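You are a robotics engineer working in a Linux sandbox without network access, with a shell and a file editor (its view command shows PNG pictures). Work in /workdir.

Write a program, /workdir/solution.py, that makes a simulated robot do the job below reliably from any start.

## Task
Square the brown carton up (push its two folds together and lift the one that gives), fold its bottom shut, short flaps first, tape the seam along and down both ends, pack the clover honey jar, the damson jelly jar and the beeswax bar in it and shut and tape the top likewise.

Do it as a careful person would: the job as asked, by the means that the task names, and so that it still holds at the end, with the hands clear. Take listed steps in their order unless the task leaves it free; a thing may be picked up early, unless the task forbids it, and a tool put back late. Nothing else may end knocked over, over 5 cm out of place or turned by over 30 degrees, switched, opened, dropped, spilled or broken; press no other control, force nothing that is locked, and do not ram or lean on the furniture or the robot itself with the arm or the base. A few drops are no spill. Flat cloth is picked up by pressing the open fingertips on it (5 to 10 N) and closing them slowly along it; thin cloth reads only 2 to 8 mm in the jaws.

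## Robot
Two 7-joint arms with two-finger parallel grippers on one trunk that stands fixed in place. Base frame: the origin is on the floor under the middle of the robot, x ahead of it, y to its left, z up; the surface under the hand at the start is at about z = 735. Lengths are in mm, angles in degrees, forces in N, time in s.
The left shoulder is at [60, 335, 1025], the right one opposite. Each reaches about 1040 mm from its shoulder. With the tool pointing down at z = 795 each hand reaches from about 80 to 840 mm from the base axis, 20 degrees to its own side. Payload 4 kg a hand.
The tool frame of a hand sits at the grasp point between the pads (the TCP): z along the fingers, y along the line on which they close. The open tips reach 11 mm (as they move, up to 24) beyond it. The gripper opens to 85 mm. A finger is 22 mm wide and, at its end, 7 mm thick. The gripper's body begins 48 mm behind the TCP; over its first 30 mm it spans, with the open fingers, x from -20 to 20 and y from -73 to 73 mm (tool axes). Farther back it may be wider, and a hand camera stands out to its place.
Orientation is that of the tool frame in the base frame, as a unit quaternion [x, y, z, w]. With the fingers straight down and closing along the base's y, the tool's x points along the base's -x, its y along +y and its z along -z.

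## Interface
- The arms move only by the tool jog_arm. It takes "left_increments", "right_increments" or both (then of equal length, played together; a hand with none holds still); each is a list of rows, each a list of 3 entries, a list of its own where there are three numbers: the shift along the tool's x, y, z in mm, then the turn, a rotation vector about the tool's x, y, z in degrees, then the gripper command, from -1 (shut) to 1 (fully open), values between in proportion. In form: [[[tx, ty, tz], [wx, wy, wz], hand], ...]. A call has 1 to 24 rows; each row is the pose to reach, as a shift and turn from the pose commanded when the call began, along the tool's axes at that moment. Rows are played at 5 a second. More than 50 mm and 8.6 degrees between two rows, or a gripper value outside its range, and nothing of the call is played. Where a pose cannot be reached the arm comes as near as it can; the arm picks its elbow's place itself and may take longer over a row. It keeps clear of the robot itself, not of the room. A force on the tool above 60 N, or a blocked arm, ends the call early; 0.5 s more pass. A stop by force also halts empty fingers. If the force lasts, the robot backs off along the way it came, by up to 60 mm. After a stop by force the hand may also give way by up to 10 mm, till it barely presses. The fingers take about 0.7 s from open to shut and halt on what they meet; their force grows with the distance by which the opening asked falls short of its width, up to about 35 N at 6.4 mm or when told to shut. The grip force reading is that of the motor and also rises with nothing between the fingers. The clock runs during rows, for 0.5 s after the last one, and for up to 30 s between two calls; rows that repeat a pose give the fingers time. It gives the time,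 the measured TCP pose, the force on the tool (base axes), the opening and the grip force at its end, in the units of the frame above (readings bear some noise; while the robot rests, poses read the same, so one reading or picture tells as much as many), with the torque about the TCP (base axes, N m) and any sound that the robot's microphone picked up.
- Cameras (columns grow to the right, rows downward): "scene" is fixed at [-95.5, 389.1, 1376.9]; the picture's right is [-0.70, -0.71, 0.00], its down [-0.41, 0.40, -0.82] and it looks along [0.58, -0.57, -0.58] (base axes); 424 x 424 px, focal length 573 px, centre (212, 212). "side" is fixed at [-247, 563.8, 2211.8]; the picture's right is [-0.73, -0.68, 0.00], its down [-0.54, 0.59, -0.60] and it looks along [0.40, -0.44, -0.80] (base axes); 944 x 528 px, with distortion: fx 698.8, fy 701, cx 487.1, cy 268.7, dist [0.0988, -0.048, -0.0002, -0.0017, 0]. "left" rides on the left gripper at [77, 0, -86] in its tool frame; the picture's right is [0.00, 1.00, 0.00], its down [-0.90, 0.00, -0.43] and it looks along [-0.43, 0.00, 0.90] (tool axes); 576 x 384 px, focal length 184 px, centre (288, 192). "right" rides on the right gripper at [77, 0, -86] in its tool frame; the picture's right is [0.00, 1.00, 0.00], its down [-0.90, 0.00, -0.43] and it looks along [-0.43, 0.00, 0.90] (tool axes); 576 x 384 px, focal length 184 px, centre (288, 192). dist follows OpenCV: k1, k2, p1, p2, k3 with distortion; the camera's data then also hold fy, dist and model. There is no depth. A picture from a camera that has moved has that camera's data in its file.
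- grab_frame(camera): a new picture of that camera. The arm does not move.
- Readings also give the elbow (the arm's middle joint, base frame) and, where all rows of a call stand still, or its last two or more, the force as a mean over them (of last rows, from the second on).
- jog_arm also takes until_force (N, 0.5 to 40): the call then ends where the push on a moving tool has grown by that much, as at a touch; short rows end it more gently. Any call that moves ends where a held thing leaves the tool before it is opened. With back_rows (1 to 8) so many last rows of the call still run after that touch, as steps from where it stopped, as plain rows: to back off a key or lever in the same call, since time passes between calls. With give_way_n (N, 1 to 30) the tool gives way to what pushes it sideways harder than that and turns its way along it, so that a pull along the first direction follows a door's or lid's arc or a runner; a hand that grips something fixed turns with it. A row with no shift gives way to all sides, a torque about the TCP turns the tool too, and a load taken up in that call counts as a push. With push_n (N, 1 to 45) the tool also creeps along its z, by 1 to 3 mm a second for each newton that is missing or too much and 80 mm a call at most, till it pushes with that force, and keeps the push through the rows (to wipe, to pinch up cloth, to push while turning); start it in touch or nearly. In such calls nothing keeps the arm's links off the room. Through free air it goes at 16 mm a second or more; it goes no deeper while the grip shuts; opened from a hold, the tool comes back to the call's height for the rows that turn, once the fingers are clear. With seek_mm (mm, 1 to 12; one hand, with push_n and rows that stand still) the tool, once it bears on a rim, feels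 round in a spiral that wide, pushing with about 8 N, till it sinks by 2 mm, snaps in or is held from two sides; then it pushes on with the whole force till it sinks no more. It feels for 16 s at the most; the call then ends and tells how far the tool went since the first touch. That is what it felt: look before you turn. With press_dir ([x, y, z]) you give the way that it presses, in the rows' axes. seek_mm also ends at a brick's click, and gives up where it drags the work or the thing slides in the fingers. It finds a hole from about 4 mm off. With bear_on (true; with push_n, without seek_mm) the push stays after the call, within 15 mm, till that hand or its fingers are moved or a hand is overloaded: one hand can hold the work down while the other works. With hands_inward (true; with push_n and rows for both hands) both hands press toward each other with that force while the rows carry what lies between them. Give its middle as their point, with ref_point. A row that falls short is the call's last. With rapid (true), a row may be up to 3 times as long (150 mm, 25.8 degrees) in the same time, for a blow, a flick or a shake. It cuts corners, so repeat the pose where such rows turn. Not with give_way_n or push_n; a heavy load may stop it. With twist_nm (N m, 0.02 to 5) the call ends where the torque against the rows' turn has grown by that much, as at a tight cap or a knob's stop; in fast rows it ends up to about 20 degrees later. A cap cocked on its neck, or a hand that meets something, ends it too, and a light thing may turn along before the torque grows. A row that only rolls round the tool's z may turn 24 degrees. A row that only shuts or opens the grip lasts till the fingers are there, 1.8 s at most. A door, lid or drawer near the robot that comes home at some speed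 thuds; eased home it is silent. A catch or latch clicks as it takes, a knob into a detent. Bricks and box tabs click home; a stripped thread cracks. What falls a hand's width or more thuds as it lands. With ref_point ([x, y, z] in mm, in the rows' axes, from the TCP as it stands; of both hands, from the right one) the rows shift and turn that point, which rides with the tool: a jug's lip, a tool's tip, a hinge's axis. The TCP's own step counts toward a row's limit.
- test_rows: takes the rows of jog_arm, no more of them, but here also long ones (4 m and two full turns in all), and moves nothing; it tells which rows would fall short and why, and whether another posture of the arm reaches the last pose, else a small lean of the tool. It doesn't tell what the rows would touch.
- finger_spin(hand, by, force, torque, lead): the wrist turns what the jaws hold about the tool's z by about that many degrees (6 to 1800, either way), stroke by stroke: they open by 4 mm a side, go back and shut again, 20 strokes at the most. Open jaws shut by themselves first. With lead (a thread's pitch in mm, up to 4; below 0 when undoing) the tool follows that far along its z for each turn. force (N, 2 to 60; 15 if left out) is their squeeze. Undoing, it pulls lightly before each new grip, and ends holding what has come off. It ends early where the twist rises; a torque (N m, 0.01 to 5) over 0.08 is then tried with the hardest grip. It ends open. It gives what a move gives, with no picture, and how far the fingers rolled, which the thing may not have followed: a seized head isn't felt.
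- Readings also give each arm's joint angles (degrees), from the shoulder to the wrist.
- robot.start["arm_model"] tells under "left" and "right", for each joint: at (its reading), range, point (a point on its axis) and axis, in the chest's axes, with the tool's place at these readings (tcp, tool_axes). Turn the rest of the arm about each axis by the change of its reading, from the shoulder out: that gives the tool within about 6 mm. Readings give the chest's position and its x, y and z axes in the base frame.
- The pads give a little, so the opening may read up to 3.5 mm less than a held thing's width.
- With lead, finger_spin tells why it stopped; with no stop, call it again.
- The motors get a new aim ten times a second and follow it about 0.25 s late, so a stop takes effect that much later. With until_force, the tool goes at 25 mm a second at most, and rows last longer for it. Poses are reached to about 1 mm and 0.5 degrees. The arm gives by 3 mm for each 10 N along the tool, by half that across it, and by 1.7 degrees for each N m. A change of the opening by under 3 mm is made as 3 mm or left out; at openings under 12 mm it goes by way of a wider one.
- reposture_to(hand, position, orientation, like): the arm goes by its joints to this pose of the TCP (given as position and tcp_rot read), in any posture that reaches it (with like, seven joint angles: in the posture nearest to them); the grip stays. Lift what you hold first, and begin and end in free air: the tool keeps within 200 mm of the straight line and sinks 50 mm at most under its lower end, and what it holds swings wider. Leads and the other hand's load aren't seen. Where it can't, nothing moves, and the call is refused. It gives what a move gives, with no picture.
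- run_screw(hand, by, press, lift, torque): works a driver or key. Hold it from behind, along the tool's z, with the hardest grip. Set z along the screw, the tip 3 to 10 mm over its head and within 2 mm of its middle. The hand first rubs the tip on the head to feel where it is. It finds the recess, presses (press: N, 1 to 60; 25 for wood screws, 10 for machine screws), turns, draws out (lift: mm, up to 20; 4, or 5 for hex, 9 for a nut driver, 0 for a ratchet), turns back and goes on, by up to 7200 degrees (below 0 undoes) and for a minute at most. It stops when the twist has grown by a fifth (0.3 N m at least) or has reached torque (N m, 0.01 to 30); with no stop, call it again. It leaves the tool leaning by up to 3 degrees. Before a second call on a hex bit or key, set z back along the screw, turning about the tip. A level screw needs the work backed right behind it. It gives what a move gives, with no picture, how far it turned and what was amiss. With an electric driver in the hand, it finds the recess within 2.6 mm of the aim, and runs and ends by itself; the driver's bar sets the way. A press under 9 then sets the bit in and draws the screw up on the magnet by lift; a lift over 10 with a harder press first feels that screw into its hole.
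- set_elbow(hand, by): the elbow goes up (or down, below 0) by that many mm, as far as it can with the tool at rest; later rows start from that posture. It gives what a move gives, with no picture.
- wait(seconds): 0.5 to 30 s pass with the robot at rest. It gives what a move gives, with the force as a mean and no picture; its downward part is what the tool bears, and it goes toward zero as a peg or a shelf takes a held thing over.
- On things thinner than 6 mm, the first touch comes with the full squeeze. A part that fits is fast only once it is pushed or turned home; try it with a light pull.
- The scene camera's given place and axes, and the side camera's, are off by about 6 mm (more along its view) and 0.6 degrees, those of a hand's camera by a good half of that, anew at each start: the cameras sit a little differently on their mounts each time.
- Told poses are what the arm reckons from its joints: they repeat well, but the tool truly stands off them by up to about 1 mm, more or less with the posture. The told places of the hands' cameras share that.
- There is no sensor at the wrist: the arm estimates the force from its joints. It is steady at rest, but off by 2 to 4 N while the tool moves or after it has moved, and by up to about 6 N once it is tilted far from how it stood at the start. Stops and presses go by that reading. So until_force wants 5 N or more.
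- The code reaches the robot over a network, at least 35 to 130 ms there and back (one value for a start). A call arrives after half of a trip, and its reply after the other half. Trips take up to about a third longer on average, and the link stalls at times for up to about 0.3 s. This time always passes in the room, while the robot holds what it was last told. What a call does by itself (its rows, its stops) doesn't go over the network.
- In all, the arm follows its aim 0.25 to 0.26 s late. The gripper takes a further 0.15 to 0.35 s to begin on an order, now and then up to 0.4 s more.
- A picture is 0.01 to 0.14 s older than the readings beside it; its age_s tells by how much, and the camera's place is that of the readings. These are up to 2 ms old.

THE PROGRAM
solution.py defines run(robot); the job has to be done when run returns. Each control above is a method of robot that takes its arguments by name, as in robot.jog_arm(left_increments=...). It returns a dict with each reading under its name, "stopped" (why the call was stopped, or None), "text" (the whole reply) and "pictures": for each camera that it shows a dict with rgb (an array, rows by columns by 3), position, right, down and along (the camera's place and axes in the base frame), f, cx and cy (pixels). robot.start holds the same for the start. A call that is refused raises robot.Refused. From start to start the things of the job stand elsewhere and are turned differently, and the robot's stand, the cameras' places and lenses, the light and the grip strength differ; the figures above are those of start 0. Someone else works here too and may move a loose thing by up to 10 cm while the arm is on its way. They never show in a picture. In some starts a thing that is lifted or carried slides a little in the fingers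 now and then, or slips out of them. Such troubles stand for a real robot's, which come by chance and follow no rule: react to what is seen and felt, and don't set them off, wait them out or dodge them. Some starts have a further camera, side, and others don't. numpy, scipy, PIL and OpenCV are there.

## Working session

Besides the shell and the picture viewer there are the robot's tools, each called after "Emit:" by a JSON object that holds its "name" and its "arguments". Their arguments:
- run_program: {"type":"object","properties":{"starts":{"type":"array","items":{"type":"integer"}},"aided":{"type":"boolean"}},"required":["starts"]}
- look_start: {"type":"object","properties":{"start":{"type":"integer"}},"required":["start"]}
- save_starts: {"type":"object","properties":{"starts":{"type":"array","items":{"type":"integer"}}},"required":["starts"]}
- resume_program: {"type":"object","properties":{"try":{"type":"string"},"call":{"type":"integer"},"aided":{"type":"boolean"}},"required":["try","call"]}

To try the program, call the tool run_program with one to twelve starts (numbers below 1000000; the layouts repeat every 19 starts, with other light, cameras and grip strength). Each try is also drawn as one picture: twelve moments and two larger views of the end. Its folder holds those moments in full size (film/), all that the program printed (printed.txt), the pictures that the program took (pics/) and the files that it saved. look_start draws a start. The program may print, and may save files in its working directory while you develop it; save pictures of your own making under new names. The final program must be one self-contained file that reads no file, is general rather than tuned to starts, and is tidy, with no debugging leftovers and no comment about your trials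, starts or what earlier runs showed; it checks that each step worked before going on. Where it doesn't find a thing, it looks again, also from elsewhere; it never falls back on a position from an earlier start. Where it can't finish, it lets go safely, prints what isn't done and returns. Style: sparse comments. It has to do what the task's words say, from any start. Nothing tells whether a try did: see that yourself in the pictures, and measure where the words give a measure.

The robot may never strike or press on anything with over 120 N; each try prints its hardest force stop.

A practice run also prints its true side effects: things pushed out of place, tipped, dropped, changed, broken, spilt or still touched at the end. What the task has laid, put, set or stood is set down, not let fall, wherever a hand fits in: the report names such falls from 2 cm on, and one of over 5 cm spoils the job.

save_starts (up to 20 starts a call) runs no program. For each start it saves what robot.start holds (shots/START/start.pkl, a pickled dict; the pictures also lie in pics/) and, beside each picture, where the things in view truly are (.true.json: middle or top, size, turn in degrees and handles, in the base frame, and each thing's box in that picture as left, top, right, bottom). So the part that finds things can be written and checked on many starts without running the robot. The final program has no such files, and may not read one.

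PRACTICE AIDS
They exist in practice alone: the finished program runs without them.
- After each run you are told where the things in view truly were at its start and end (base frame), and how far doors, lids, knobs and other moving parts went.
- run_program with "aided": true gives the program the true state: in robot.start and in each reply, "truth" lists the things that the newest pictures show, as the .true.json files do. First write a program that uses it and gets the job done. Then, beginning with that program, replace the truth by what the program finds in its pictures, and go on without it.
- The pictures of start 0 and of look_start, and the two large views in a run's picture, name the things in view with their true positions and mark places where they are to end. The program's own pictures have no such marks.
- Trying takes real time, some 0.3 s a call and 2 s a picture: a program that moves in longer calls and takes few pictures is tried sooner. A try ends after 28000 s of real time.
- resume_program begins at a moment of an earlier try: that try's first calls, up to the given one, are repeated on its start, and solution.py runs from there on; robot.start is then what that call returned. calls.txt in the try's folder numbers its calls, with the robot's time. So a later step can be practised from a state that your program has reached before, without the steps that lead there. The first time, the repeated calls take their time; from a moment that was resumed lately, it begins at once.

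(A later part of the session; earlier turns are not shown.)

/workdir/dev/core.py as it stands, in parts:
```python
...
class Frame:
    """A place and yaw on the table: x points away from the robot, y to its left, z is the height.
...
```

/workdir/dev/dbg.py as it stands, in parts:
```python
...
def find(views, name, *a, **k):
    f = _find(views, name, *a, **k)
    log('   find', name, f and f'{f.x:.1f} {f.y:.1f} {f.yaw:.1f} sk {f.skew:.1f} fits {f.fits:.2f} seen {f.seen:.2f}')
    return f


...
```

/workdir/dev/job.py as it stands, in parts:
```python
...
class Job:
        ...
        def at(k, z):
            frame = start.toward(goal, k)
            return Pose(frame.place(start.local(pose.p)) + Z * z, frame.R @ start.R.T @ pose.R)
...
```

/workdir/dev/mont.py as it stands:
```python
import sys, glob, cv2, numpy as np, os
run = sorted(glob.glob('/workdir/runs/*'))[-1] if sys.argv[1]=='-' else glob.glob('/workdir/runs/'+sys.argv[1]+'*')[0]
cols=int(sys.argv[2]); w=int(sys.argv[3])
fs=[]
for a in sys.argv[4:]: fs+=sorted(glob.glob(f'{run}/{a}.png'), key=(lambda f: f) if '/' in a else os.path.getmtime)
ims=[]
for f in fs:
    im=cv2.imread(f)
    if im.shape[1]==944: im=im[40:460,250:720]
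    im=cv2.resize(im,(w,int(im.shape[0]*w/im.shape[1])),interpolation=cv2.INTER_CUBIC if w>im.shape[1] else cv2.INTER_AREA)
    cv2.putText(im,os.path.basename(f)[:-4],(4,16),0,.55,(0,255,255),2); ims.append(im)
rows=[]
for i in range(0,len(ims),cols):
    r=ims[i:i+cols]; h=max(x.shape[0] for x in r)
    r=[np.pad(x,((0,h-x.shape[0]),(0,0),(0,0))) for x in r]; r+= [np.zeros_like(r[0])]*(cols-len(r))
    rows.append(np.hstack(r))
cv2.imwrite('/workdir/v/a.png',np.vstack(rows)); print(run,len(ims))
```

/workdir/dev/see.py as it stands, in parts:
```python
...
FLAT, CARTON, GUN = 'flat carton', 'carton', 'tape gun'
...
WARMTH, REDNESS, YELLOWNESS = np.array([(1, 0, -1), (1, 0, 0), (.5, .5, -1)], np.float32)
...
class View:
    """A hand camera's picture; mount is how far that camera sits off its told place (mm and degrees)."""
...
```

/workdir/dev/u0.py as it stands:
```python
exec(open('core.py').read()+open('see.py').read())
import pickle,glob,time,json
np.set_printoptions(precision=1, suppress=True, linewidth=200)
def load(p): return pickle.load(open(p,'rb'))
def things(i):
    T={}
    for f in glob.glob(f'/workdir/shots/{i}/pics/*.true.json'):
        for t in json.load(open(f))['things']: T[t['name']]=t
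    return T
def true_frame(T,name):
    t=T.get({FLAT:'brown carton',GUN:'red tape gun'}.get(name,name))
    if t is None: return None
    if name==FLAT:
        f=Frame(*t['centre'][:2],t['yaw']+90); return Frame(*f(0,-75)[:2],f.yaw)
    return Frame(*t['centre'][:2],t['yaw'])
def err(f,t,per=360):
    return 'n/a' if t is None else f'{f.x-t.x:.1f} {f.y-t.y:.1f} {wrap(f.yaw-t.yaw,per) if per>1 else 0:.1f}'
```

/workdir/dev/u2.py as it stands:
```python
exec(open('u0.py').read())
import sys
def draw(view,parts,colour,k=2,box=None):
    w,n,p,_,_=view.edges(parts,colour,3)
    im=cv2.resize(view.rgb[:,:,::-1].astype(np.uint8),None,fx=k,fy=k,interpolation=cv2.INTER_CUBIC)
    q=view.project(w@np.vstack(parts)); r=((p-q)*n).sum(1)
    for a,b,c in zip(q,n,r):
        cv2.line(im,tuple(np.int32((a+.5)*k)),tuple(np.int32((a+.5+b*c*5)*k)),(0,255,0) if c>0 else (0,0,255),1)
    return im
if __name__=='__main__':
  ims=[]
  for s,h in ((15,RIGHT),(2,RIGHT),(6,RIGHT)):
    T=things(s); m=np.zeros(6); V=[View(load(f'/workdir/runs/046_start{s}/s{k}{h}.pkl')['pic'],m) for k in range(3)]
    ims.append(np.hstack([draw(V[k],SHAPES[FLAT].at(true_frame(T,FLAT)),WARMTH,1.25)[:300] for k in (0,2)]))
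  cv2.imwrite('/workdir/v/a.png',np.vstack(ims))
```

Emit:
{"name": "run_program", "arguments": {"starts": [13], "aided": true}}

```text
start 13: the program ran to its end; ended at 303 s after 154 calls; force stops 0; side effects: none; picture: runs/047_start13/film.png
truly, at the start (base frame, mm): brown carton middle [472.0, -126.0, 737.0], turned -116.0 degrees; clover honey jar middle [563.0, 66.0, 768.0], turned -37.0 degrees; brown carton inside top [432.0, -106.0, 813.0], turned -116.0 degrees; damson jelly jar middle [414.0, 99.0, 768.0], turned 169.0 degrees; beeswax bar middle [667.0, 196.0, 747.0], turned -54.0 degrees; brown carton back top flap middle [486.0, -300.0, 746.0], turned to 0.0 degrees (shut 90.0, open 0.0); brown carton back wall middle [406.0, -261.0, 746.0], turned to 178.0 degrees (shut 90.0, open 0.0); brown carton front top flap middle [552.0, -165.0, 737.0], turned to 0.0 degrees (shut 90.0, open 0.0); brown carton left top flap middle [564.0, -132.0, 743.0], turned to 0.0 degrees (shut 90.0, open 0.0); brown carton right top flap middle [467.0, -330.0, 739.0], turned to -0.0 degrees (shut 90.0, open 0.0); brown carton left wall middle [487.0, -94.0, 743.0], turned to 2.0 degrees (shut 90.0, open 0.0); brown carton back bottom flap middle [326.0, -222.0, 746.0], turned to 0.0 degrees (shut 90.0, open 0.0); brown carton front bottom flap middle [392.0, -87.0, 737.0], turned to 0.0 degrees (shut 90.0, open 0.0); brown carton left bottom flap middle [411.0, -57.0, 743.0], turned to 0.0 degrees (shut 90.0, open 0.0); carton leaflet middle [746.0, -117.0, 868.0], turned -82.0 degrees; red tape gun middle [531.0, -538.0, 764.0], turned -14.0 degrees
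truly, at the end (base frame, mm): brown carton middle [371.0, -240.0, 861.0], turned -62.0 degrees; clover honey jar middle [540.0, 174.0, 768.0], turned -36.0 degrees; brown carton inside top [439.0, -204.0, 906.0], turned -62.0 degrees; damson jelly jar middle [420.0, 174.0, 768.0], turned 169.0 degrees; beeswax bar middle [667.0, 196.0, 747.0], turned -54.0 degrees; brown carton front bottom flap middle [398.0, -226.0, 935.0], turned to 53.3 degrees (shut 90.0, open 0.0); brown carton back bottom flap middle [483.0, -189.0, 935.0], turned to 53.3 degrees (shut 90.0, open 0.0); brown carton left bottom flap middle [405.0, -143.0, 906.0], turned to 92.7 degrees (shut 90.0, open 0.0); brown carton right bottom flap middle [476.0, -272.0, 906.0], turned to 93.3 degrees (shut 90.0, open 0.0); brown carton right wall middle [493.0, -306.0, 861.0], turned to 87.4 degrees (shut 90.0, open 0.0); brown carton left wall middle [389.0, -108.0, 861.0], turned to 87.4 degrees (shut 90.0, open 0.0); brown carton back wall middle [510.0, -175.0, 861.0], turned to 92.6 degrees (shut 90.0, open 0.0); brown carton front top flap middle [372.0, -240.0, 773.0], turned to 1.2 degrees (shut 90.0, open 0.0); brown carton right top flap middle [492.0, -306.0, 777.0], turned to -0.0 degrees (shut 90.0, open 0.0); brown carton left top flap middle [389.0, -108.0, 777.0], turned to 0.0 degrees (shut 90.0, open 0.0); brown carton back top flap middle [510.0, -175.0, 773.0], turned to 0.4 degrees (shut 90.0, open 0.0)
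truly, parts that move: brown carton back top flap turns from 90 (shut) to 0 (open) degrees: 0 at the start, 0 to 0.7 on the way, 0.4 at the end; brown carton back wall turns from 90 (shut) to 0 (open) degrees: 178 at the start, 47.7 to 178 on the way, 92.6 at the end; brown carton front top flap turns from 90 (shut) to 0 (open) degrees: 0 at the start, -0.4 to 1.3 on the way, 1.2 at the end; brown carton left top flap turns from 90 (shut) to 0 (open) degrees: 0 at the start, 0 to 0 on the way, 0 at the end; brown carton right top flap turns from 90 (shut) to 0 (open) degrees: -0 at the start, -0 to -0 on the way, -0 at the end; brown carton left wall turns from 90 (shut) to 0 (open) degrees: 2 at the start, 2 to 132.3 on the way, 87.4 at the end; brown carton back bottom flap turns from 90 (shut) to 0 (open) degrees: 0 at the start, 0 to 90.4 on the way, 53.3 at the end; brown carton front bottom flap turns from 90 (shut) to 0 (open) degrees: 0 at the start, 0 to 90.4 on the way, 53.3 at the end
Trouble at "fold the bottom": the flaps do not stay folded
Not done: fold the bottom, tape the bottom, turn the carton upright, pack the clover honey jar, pack the damson jelly jar, pack the beeswax bar, fold the top, tape the top, put the tape gun back
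real 440
```

```bash
cd /workdir/runs/047_start13; grep -vE "^\[parked" log.txt | awk '/^   [lr] /{ if ($0 ~ /1065|1064/) next } {print}' | sed 's/  */ /g' | cut -c1-210 | tail -95; cd ../../dev; python3 mont.py - 4 360 'd*_a86' 'd*_opened' 'd*_rolled' 'd*_pinched' 'd*_long' 'd04[0-9]_right' 'd05*_right'
```

```text
[gripped] t=65.8 n=44
 l [562.2 67.4 787.8] lag [-0.2 -0.7 0.8] F [0.5 1.4 3.8] T [-0.1 0.2 0.2] 53.6 25 49 -21 90 50 46 75
[set] t=71.1 n=47
 l [539.9 173.8 787.9] lag [-0.1 -1.2 1.9] F [ 0.7 -0.7 2.3] T [0.2 0.4 0.2] 53.6 16 42 -18 107 56 35 74
 ST12 bbf=0 btf=0 ftf=0 lbf=0 ltf=0 lw=2 rtf=-0 | brown [472, -126, 737] -116 0 | clover [540, 174, 768] -36 0 | damson [420, 174, 768] 169 0 | beeswax [667, 196, 747] -54 0 | red [531, -538, 764] -14 0
 find damson jelly jar 420.4 175.1 0.1 sk 0.0 fits 0.89 seen 1.00
 find beeswax bar 667.1 196.7 -54.0 sk 0.0 fits 0.96 seen 1.00
 find clover honey jar 539.0 174.6 4.3 sk 0.0 fits 0.86 seen 1.00
 ST13 bbf=0 btf=0 fbf=0 ftf=0 lbf=0 ltf=0 lw=2 rtf=-0 | brown [472, -126, 737] -116 0 | clover [540, 174, 768] -36 0 | damson [420, 174, 768] 169 0 | beeswax [667, 196, 747] -54 0 | red [531, -538, 764] -14 0
 find tape gun 531.3 -538.9 -14.0 sk 0.0 fits 0.98 seen 1.00
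 ST14 bbf=0 btf=0 fbf=0 ftf=0 lbf=0 ltf=0 lw=2 rtf=-0 | brown [472, -126, 737] -116 0 | clover [540, 174, 768] -36 0 | damson [420, 174, 768] 169 0 | beeswax [667, 196, 747] -54 0 | red [531, -538, 764] -14 0
 find tape gun 531.2 -538.9 -14.0 sk 0.0 fits 0.99 seen 1.00
 ST15 bbf=0 btf=0 fbf=0 ftf=0 lbf=0 ltf=0 lw=2 rtf=-0 | brown [472, -126, 737] -116 0 | clover [540, 174, 768] -36 0 | damson [420, 174, 768] 169 0 | beeswax [667, 196, 747] -54 0 | red [531, -538, 764] -14 0
[again tape gun 0.5 0.96 1.00] t=92.8 n=63
 r [ 484.1 -545.4 863.8] lag [-0.2 -0.3 -0.2] F [-0.8 -1.2 -2.2] T [ 0.4 -0.1 -0.1] 85.1 -31 34 -6 96 4 50 10
[gripped] t=101.8 n=66
 r [ 483.5 -545.3 763.8] lag [-0.8 -0.2 -0.2] F [-1.8 0.6 -1.4] T [ 0.2 0.1 -0.1] 22.0 -30 44 -4 100 5 36 9
[set] t=105.6 n=69
 r [ 497.7 -640.9 764. ] lag [0. 0.2 1. ] F [ 0.5 -1.8 -1.6] T [0.3 0.5 0.1] 22.0 -41 50 -10 87 11 44 32
 ST16 btf=0 fbf=0 ftf=0 lbf=0 ltf=0 lw=2 rtf=-0 | brown [472, -126, 737] -116 0 | clover [540, 174, 768] -36 0 | damson [420, 174, 768] 169 0 | beeswax [667, 196, 747] -54 0 | red [540, -621, 764] 5 0
 find tape gun 540.4 -620.8 4.9 sk 0.0 fits 1.00 seen 1.00
[STEP open the carton] t=114.0 n=75
 ST17 bbf=0 btf=0 fbf=0 ftf=0 lbf=0 ltf=0 lw=2 rtf=-0 | brown [472, -126, 737] -116 0 | clover [540, 174, 768] -36 0 | damson [420, 174, 768] 169 0 | beeswax [667, 196, 747] -54 0
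 find flat carton 438.0 -194.5 -25.9 sk -0.0 fits 0.97 seen 1.00
[press] t=131.2 n=82
 l [ 480.8 -104.4 769.9] lag [ 0.1 -0.2 4.8] F [-0.2 1.5 6.4] T [0.1 0.1 0.1] 0.0 20 60 -41 77 34 48 126
 r [ 396. -285.6 770.6] lag [ 0.6 -0.8 5.5] F [-2.4 0.6 13.1] T [-0.1 0.1 -0.1] 0.0 -24 38 -29 129 22 15 151
 ST18 bbf=0 btf=0 fbf=0 ftf=0 lbf=0 ltf=0 lw=2 rtf=-0 | brown [446, -198, 737] -91 0 | clover [540, 174, 768] -36 0 | damson [420, 174, 768] 169 0 | beeswax [667, 196, 747] -54 0
 find flat carton 443.8 -274.2 -1.2 sk 0.0 fits 0.98 seen 1.00
[folds {'left': np.float64(193.7472138860853), 'right': np.float64(-186.26659372849008)} {'left': np.float64(735.9806980861603), 'right': np.float64(742.3887302449274)}] t=164.8 n=97
 l [448.5 -76.3 760. ] lag [0. 0. 0.] F [ 0.2 -0.4 -0.6] T [0. 0.2 0. ] 0.0 22 55 -35 89 34 39 113
 r [ 438.8 -464.5 766. ] lag [0. 0. 0.] F [ 0.4 -0.4 -1.8] T [ 0. 0.2 -0.1] 0.0 -64 61 -64 110 58 53 152
[a8] t=170.9 n=99
 l [448.9 -76.8 759.8] lag [1. 6.7 0.1] F [-0.1 10.2 4.6] T [ 0.1 0.2 -0.1] 0.0 23 55 -35 88 33 41 113
 r [ 439.8 -461.8 781.5] lag [-0.1 -7.6 -0.3] F [ -0.4 -11.4 -3.7] T [-0.4 0. -0.3] 0.0 -64 59 -65 110 56 54 152
[a86] t=179.6 n=103
 l [448. -66.6 756.2] lag [-0.3 0.1 0.4] F [ 0.6 1. -0.5] T [0.3 0.1 0.1] 0.0 -5 66 -49 107 40 6 127
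 r [ 442.6 -323.4 911. ] lag [-0.2 -1.2 0.5] F [-1.3 -3.7 -1.4] T [ 0.3 -0.1 -0.2] 0.0 -54 44 -77 109 39 62 142
 ST19 bbf=0 btf=0 fbf=0 ftf=0 lbf=0 ltf=0 lw=88 rbf=-0 rtf=-0 | brown [446, -200, 737] -91 0 | clover [540, 174, 768] -36 0 | damson [420, 174, 768] 169 0 | beeswax [667, 196, 747] -54 0
[slid] t=187.5 n=106
 l [436.2 -63.3 794.5] lag [ 0. -0.2 -0.9] F [-0.3 -0.1 -1.8] T [0.1 0.1 0.1] 0.0 -5 90 -38 131 38 -76 130
 r [ 429.7 -344.1 859.3] lag [-0.5 -1.5 -0.1] F [-3.8 0.4 2.9] T [-0.5 0.2 -0.7] 0.0 -100 106 -77 122 33 35 155
 ST20 bbf=0 btf=0 fbf=0 ftf=0 lbf=0 ltf=0 lw=90 rbf=-0 rtf=-0 | brown [449, -202, 739] -91 1 | clover [540, 174, 768] -36 0 | damson [420, 174, 768] 169 0 | beeswax [667, 196, 747] -54 0
[opened] t=190.7 n=109
 l [442.6 -74.8 821.4] lag [ 0.1 -0.5 0.1] F [-0.7 -0.3 1.6] T [0.3 0. 0.1] 85.7 -4 86 -42 132 34 -74 129
 r [ 437.2 -332.5 821.5] lag [ 0.2 -0.8 0.2] F [-3.2 -1.1 2.8] T [-0.5 0.1 -0.6] 85.1 -99 110 -73 120 37 34 158
 ST21 bbf=0 btf=0 fbf=0 ftf=0 lbf=0 ltf=0 lw=85 rbf=-0 rtf=-0 | brown [452, -198, 741] -86 2 | clover [540, 174, 768] -36 0 | damson [420, 174, 768] 169 0 | beeswax [667, 196, 747] -54 0
[squeeze] t=192.3 n=111
 l [443.3 -76.7 820. ] lag [ 0.9 4.6 -1.3] F [-1.7 11.1 0.4] T [-0.1 -0.1 0.1] 86.4 -3 86 -42 131 34 -74 129
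 r [ 438.2 -332.1 821.1] lag [ 1. -7.4 -0.2] F [-3.1 -9.8 2.9] T [-0.2 0.3 -0.8] 85.7 -99 111 -73 120 37 33 158
[rolled] t=197.7 n=112
 l [440.5 -79.2 868.4] lag [ 0.1 4.2 -2.7] F [-3.1 10.4 -0.7] T [ 0.2 -0. 0.2] 86.0 -16 68 -61 106 -18 16 80
 r [ 454.7 -334.1 887.1] lag [ 1.5 -7.7 0. ] F [ -1.1 -10.8 3.3] T [-0.5 -0.3 -0.6] 85.7 -61 69 -61 88 2 75 91
 ST22 bbf=0 btf=0 fbf=0 ftf=0 lbf=0 ltf=0 lw=87 rbf=-0 rtf=-0 | box [ 444. -206.5 864.5] 5.1 | brown [367, -210, 865] -85 90 | clover [540, 174, 768] -36 0 | damson [420, 174, 768] 169 0 | beeswax [667, 196, 74
 l [ 469.5 129.6 1066.3] lag [-0.5 -0.4 1.3] F [ 1. -0.1 -1.2] T [0.1 0.2 0. ] 85.1 1 24 -39 77 15 83 50
 ST23 bbf=0 btf=0 fbf=0 ftf=0 lbf=0 ltf=0 lw=61 rbf=-0 rtf=-0 | box [ 443. -202.5 861. ] 13.5 | brown [369, -183, 861] -76 90 | clover [540, 174, 768] -36 0 | damson [420, 174, 768] 169 0 | beeswax [667, 196, 7
 find carton 442.6 -203.3 13.7 sk -27.3 fits 0.78 seen 1.00
[STEP square it up] t=212.0 n=121
 ST24 bbf=0 btf=0 fbf=0 ftf=0 lbf=0 ltf=0 lw=61 rbf=-0 rtf=-0 | box [ 443. -202.5 861. ] 13.5 | brown [369, -183, 861] -76 90 | clover [540, 174, 768] -36 0 | damson [420, 174, 768] 169 0 | beeswax [667, 196, 7
 find carton 442.5 -203.6 13.8 sk -27.1 fits 0.77 seen 1.00
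[pinched] t=221.2 n=127
 l [416.9 -97.2 974.7] lag [ 0.6 -0.4 0.2] F [ 1.6 -1.9 0.3] T [0.1 0.3 0.1] 3.6 40 38 -19 67 12 77 -45
 r [ 468.6 -309.6 974.1] lag [-0.2 0.8 -0.4] F [-0.7 2. -0.8] T [ 0.1 -0.1 -0.1] 3.6 -21 21 -32 98 12 64 -28
 ST25 bbf=0 btf=0 fbf=0 ftf=0 lbf=-0 ltf=0 lw=60 rbf=-0 rtf=-0 | box [ 438. -202.5 861. ] 16.1 | brown [363, -186, 861] -73 90 | clover [540, 174, 768] -36 0 | damson [420, 174, 768] 169 0 | beeswax [667, 196, 
 l [ 469.5 129.4 1066.4] lag [-0.5 -0.6 1.4] F [ 1.6 -0.5 0.1] T [0.1 0.2 0.1] 84.8 3 24 -36 77 14 83 52
 ST26 bbf=0 btf=1 fbf=0 ftf=1 lbf=1 ltf=0 lw=88 rbf=0 rtf=-0 | box [ 441. -207. 861.] 27.7 | brown [371, -240, 861] -62 90 | clover [540, 174, 768] -36 0 | damson [420, 174, 768] 169 0 | beeswax [667, 196, 747]
 find carton 440.8 -207.2 27.7 sk -2.6 fits 0.85 seen 1.00
[STEP fold the bottom] t=245.5 n=137
[deep] t=255.7 n=140
 l [ 407.9 -140.9 886.5] lag [ 1. -0.8 0.8] F [ 2.3 -2.2 1. ] T [-0. 0.2 0.1] 0.0 38 41 -25 82 20 51 -5
 r [ 475.3 -272.7 884.9] lag [ 0.6 1.6 -0.8] F [-2.9 3.2 -0.8] T [ 0. -0.1 -0.2] 0.0 -13 30 -20 101 1 54 -68
 ST27 bbf=0 btf=0 fbf=0 ftf=1 lbf=148 ltf=0 lw=87 rbf=149 rtf=-0 | box [ 441. -207. 861.] 27.7 | brown [372, -240, 861] -62 90 | clover [540, 174, 768] -36 0 | damson [420, 174, 768] 169 0 | beeswax [667, 196, 
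[short] t=269.2 n=143
 l [ 407. -140.6 1061.4] lag [ 0.1 -0.5 0.7] F [-0.5 -0.2 -1. ] T [0.1 0.1 0.1] 0.0 39 34 -28 62 15 78 0
 r [ 474.6 -273.8 1060.5] lag [-0.1 0.5 -0.2] F [-2.4 1.6 -2.5] T [-0.1 -0.2 -0.3] 0.0 -14 20 -22 82 -2 83 -69
 ST28 bbf=0 btf=0 fbf=0 ftf=1 lbf=100 ltf=0 lw=87 rbf=100 rtf=-0 | box [ 441. -207. 861.] 27.7 | brown [371, -240, 861] -62 90 | clover [540, 174, 768] -36 0 | damson [420, 174, 768] 169 0 | beeswax [667, 196, 
[long] t=278.2 n=146
 l [ 409.8 -205.3 933.7] lag [-0.9 -2. 7.8] F [-2.8 -2.4 8.9] T [0.1 0.2 0.1] 0.0 50 31 -4 108 56 -6 42
 r [ 473.3 -209.2 933.8] lag [2.4 1.9 7.9] F [ 1.7 4. 18. ] T [-0.5 -0. -0.1] 0.0 -34 50 -47 87 -9 72 25
 ST29 bbf=90 btf=0 fbf=90 ftf=1 lbf=94 ltf=0 lw=87 rbf=94 rtf=-0 | box [ 441. -207. 861.] 27.7 | brown [371, -240, 861] -62 90 | clover [540, 174, 768] -36 0 | damson [420, 174, 768] 169 0 | beeswax [667, 196, 
 l [ 470. 130. 1066.] lag [0. 0. 1.] F [-0.1 0.1 1.2] T [ 0.1 -0.1 0.1] 85.1 -3 27 -47 77 19 84 47
 ST30 bbf=53 btf=0 fbf=53 ftf=1 lbf=93 ltf=0 lw=87 rbf=93 rtf=-0 | brown [371, -240, 861] -62 90 | clover [540, 174, 768] -36 0 | damson [420, 174, 768] 169 0 | beeswax [667, 196, 747] -54 0
 find carton 440.2 -209.0 27.7 sk -0.0 fits 0.65 seen 1.00
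[trouble] t=302.9 n=153
 l [ 469.8 129.7 1066. ] lag [-0.2 -0.3 1. ] F [-0.7 -0.6 0.8] T [ 0.3 -0.1 0. ] 85.1 -3 27 -47 77 19 84 47
 r [ 393.1 -232.1 1083.9] lag [0.1 0.2 0.2] F [-1.3 -0.6 -2.4] T [ 0.2 -0.2 0.1] 85.1 -24 8 -46 93 6 81 5
 ST31 bbf=53 btf=0 fbf=53 ftf=1 lbf=93 ltf=0 lw=87 rbf=93 rtf=-0 | box [ 441. -207. 861.] 27.7 | brown [371, -240, 861] -62 90 | clover [540, 174, 768] -36 0 | damson [420, 174, 768] 169 0 | beeswax [667, 196, 
Traceback (most recent call last):
 File "solution.py", line 1280, in run
 step(attempt)
 ~~~~^^^^^^^^^
 File "solution.py", line 1198, in fold_bottom
 raise Trouble('the flaps do not stay folded')
<run_path>.Trouble: the flaps do not stay folded

/workdir/runs/047_start13 5
```

View /workdir/v/a.png

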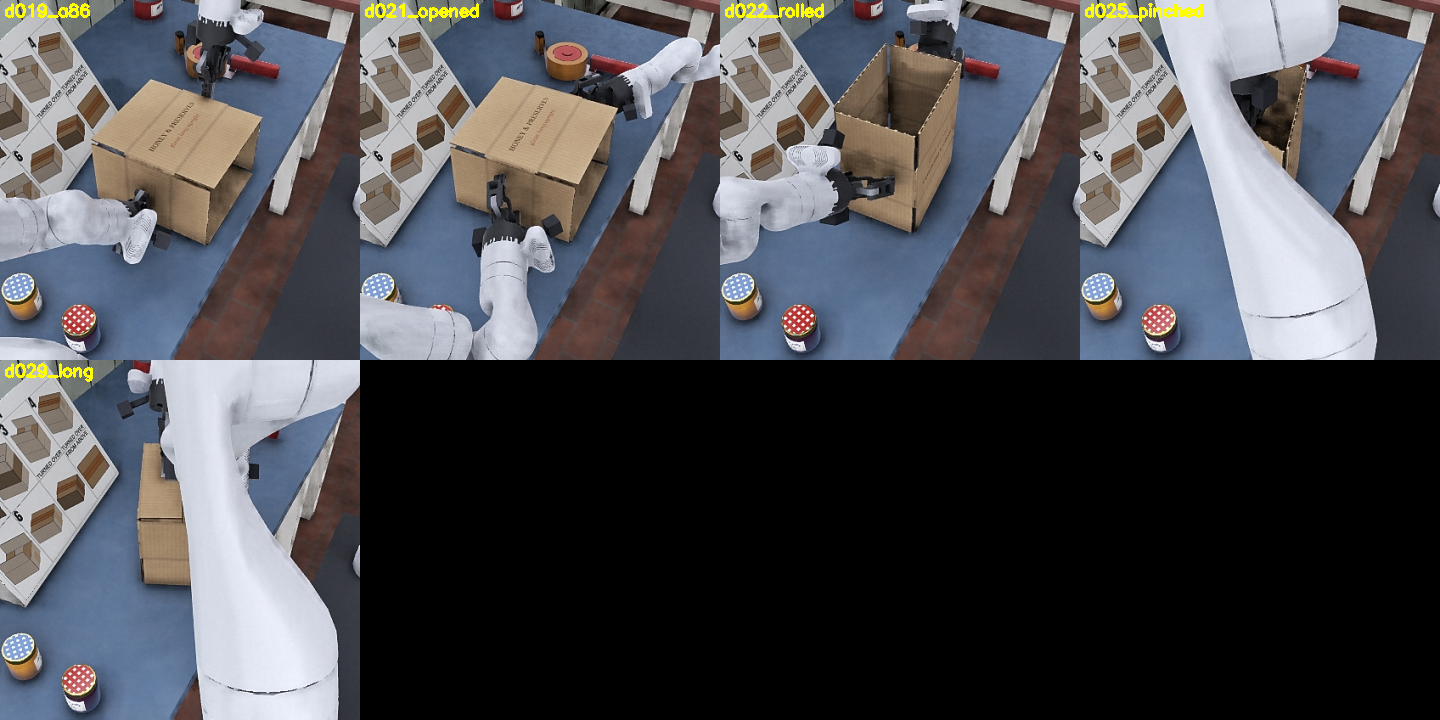

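```bash
cd /workdir/dev; cat > u7.py <<'E'
exec(open('u2.py').read().split("if __name__")[0])
run=glob.glob(f'/workdir/runs/{sys.argv[1]}*')[0]; ims=[]
for a in sys.argv[2:]:
    n,sh=a.split(':'); D=load(glob.glob(f'{run}/d{int(n):03d}_*.pkl')[0]); v=View(D['pic'],D['mount'],D['gap']); shape=globals()[sh]
    f=find([v],CARTON,shape,Frame(445,-205),130,np.arange(-30,60,3))
    if f is None: print(a,None); f=Frame(445,-205,25)
    else: print(a,f.origin,f.yaw,f.skew,f.fits,state if 0 else '')
    ims.append(draw(v,shape.at(f),WARMTH,2.4)[:520,340:1040])
while len(ims)%2: ims.append(ims[0]*0)
cv2.imwrite('/workdir/v/a.png',np.vstack([np.hstack(ims[k:k+2]) for k in range(0,len(ims),2)]))
E
python3 u7.py 047 23:TUBE 26:TUBE 30:BOTTOM_UP
```

```text
23:TUBE [ 442.6 -203.3    0. ] 13.738281849922293 -27.299685436764374 0.7817258883248731 
26:TUBE [ 440.8 -207.2    0. ] 27.66530416094219 -2.6117607502653395 0.8477157360406091 
30:BOTTOM_UP [ 440.1 -208.9    0. ] 27.72716347837085 -0.00019956163434793655 0.6532663316582915 
```

```bash
cd /workdir; ls dev; wc -l dev/*.py; cat dev/mk.sh
```

```text
core.py
core_old.py
dbg.py
e1.py
e10.py
e11.py
e12.py
e13.py
e14.py
e15.py
e16.py
e17.py
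e18.py
e2.py
e2b.py
e3.py
e3b.py
e4.py
e5.py
e6.py
e7.py
e8.py
e9.py
ex.py
hands.py
job.py
job_old.py
kin.py
kinlib.py
lib0.py
mk.sh
mont.py
mounts.pkl
plan.py
r1.py
r2.py
r3.py
r4.py
r5.py
r6.py
r7.py
s1.py
see.py
t1.py
t10.py
t11.py
t12.py
t2.py
t3.py
t4.py
t5.py
t6.py
t7.py
t8.py
t9.py
u0.py
u1.py
u2.py
u3.py
u3b.py
u4.py
u5.py
u6.py
u7.py
vt.py
   275 dev/core.py
   231 dev/core_old.py
    79 dev/dbg.py
    22 dev/e1.py
    24 dev/e10.py
    27 dev/e11.py
    24 dev/e12.py
    41 dev/e13.py
    17 dev/e14.py
    39 dev/e15.py
    21 dev/e16.py
    19 dev/e17.py
    25 dev/e18.py
    31 dev/e2.py
    15 dev/e2b.py
    31 dev/e3.py
    24 dev/e3b.py
    21 dev/e4.py
    26 dev/e5.py
    21 dev/e6.py
    21 dev/e7.py
    18 dev/e8.py
    13 dev/e9.py
    15 dev/ex.py
   257 dev/hands.py
   338 dev/job.py
   329 dev/job_old.py
    56 dev/kin.py
    45 dev/kinlib.py
   148 dev/lib0.py
    17 dev/mont.py
   146 dev/plan.py
    20 dev/r1.py
    17 dev/r2.py
    19 dev/r3.py
    10 dev/r4.py
    14 dev/r5.py
    17 dev/r6.py
    12 dev/r7.py
    16 dev/s1.py
   276 dev/see.py
    10 dev/t1.py
    13 dev/t10.py
    20 dev/t11.py
     7 dev/t12.py
    14 dev/t2.py
    16 dev/t3.py
    31 dev/t4.py
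    27 dev/t5.py
    19 dev/t6.py
    19 dev/t7.py
    21 dev/t8.py
     9 dev/t9.py
    17 dev/u0.py
    17 dev/u1.py
    15 dev/u2.py
    50 dev/u3.py
    51 dev/u3b.py
    14 dev/u4.py
     6 dev/u5.py
    29 dev/u6.py
    10 dev/u7.py
    27 dev/vt.py
  3259 total
#!/bin/bash
cd /workdir/dev; cat "$@" > /workdir/solution.py; python -m py_compile /workdir/solution.py
```

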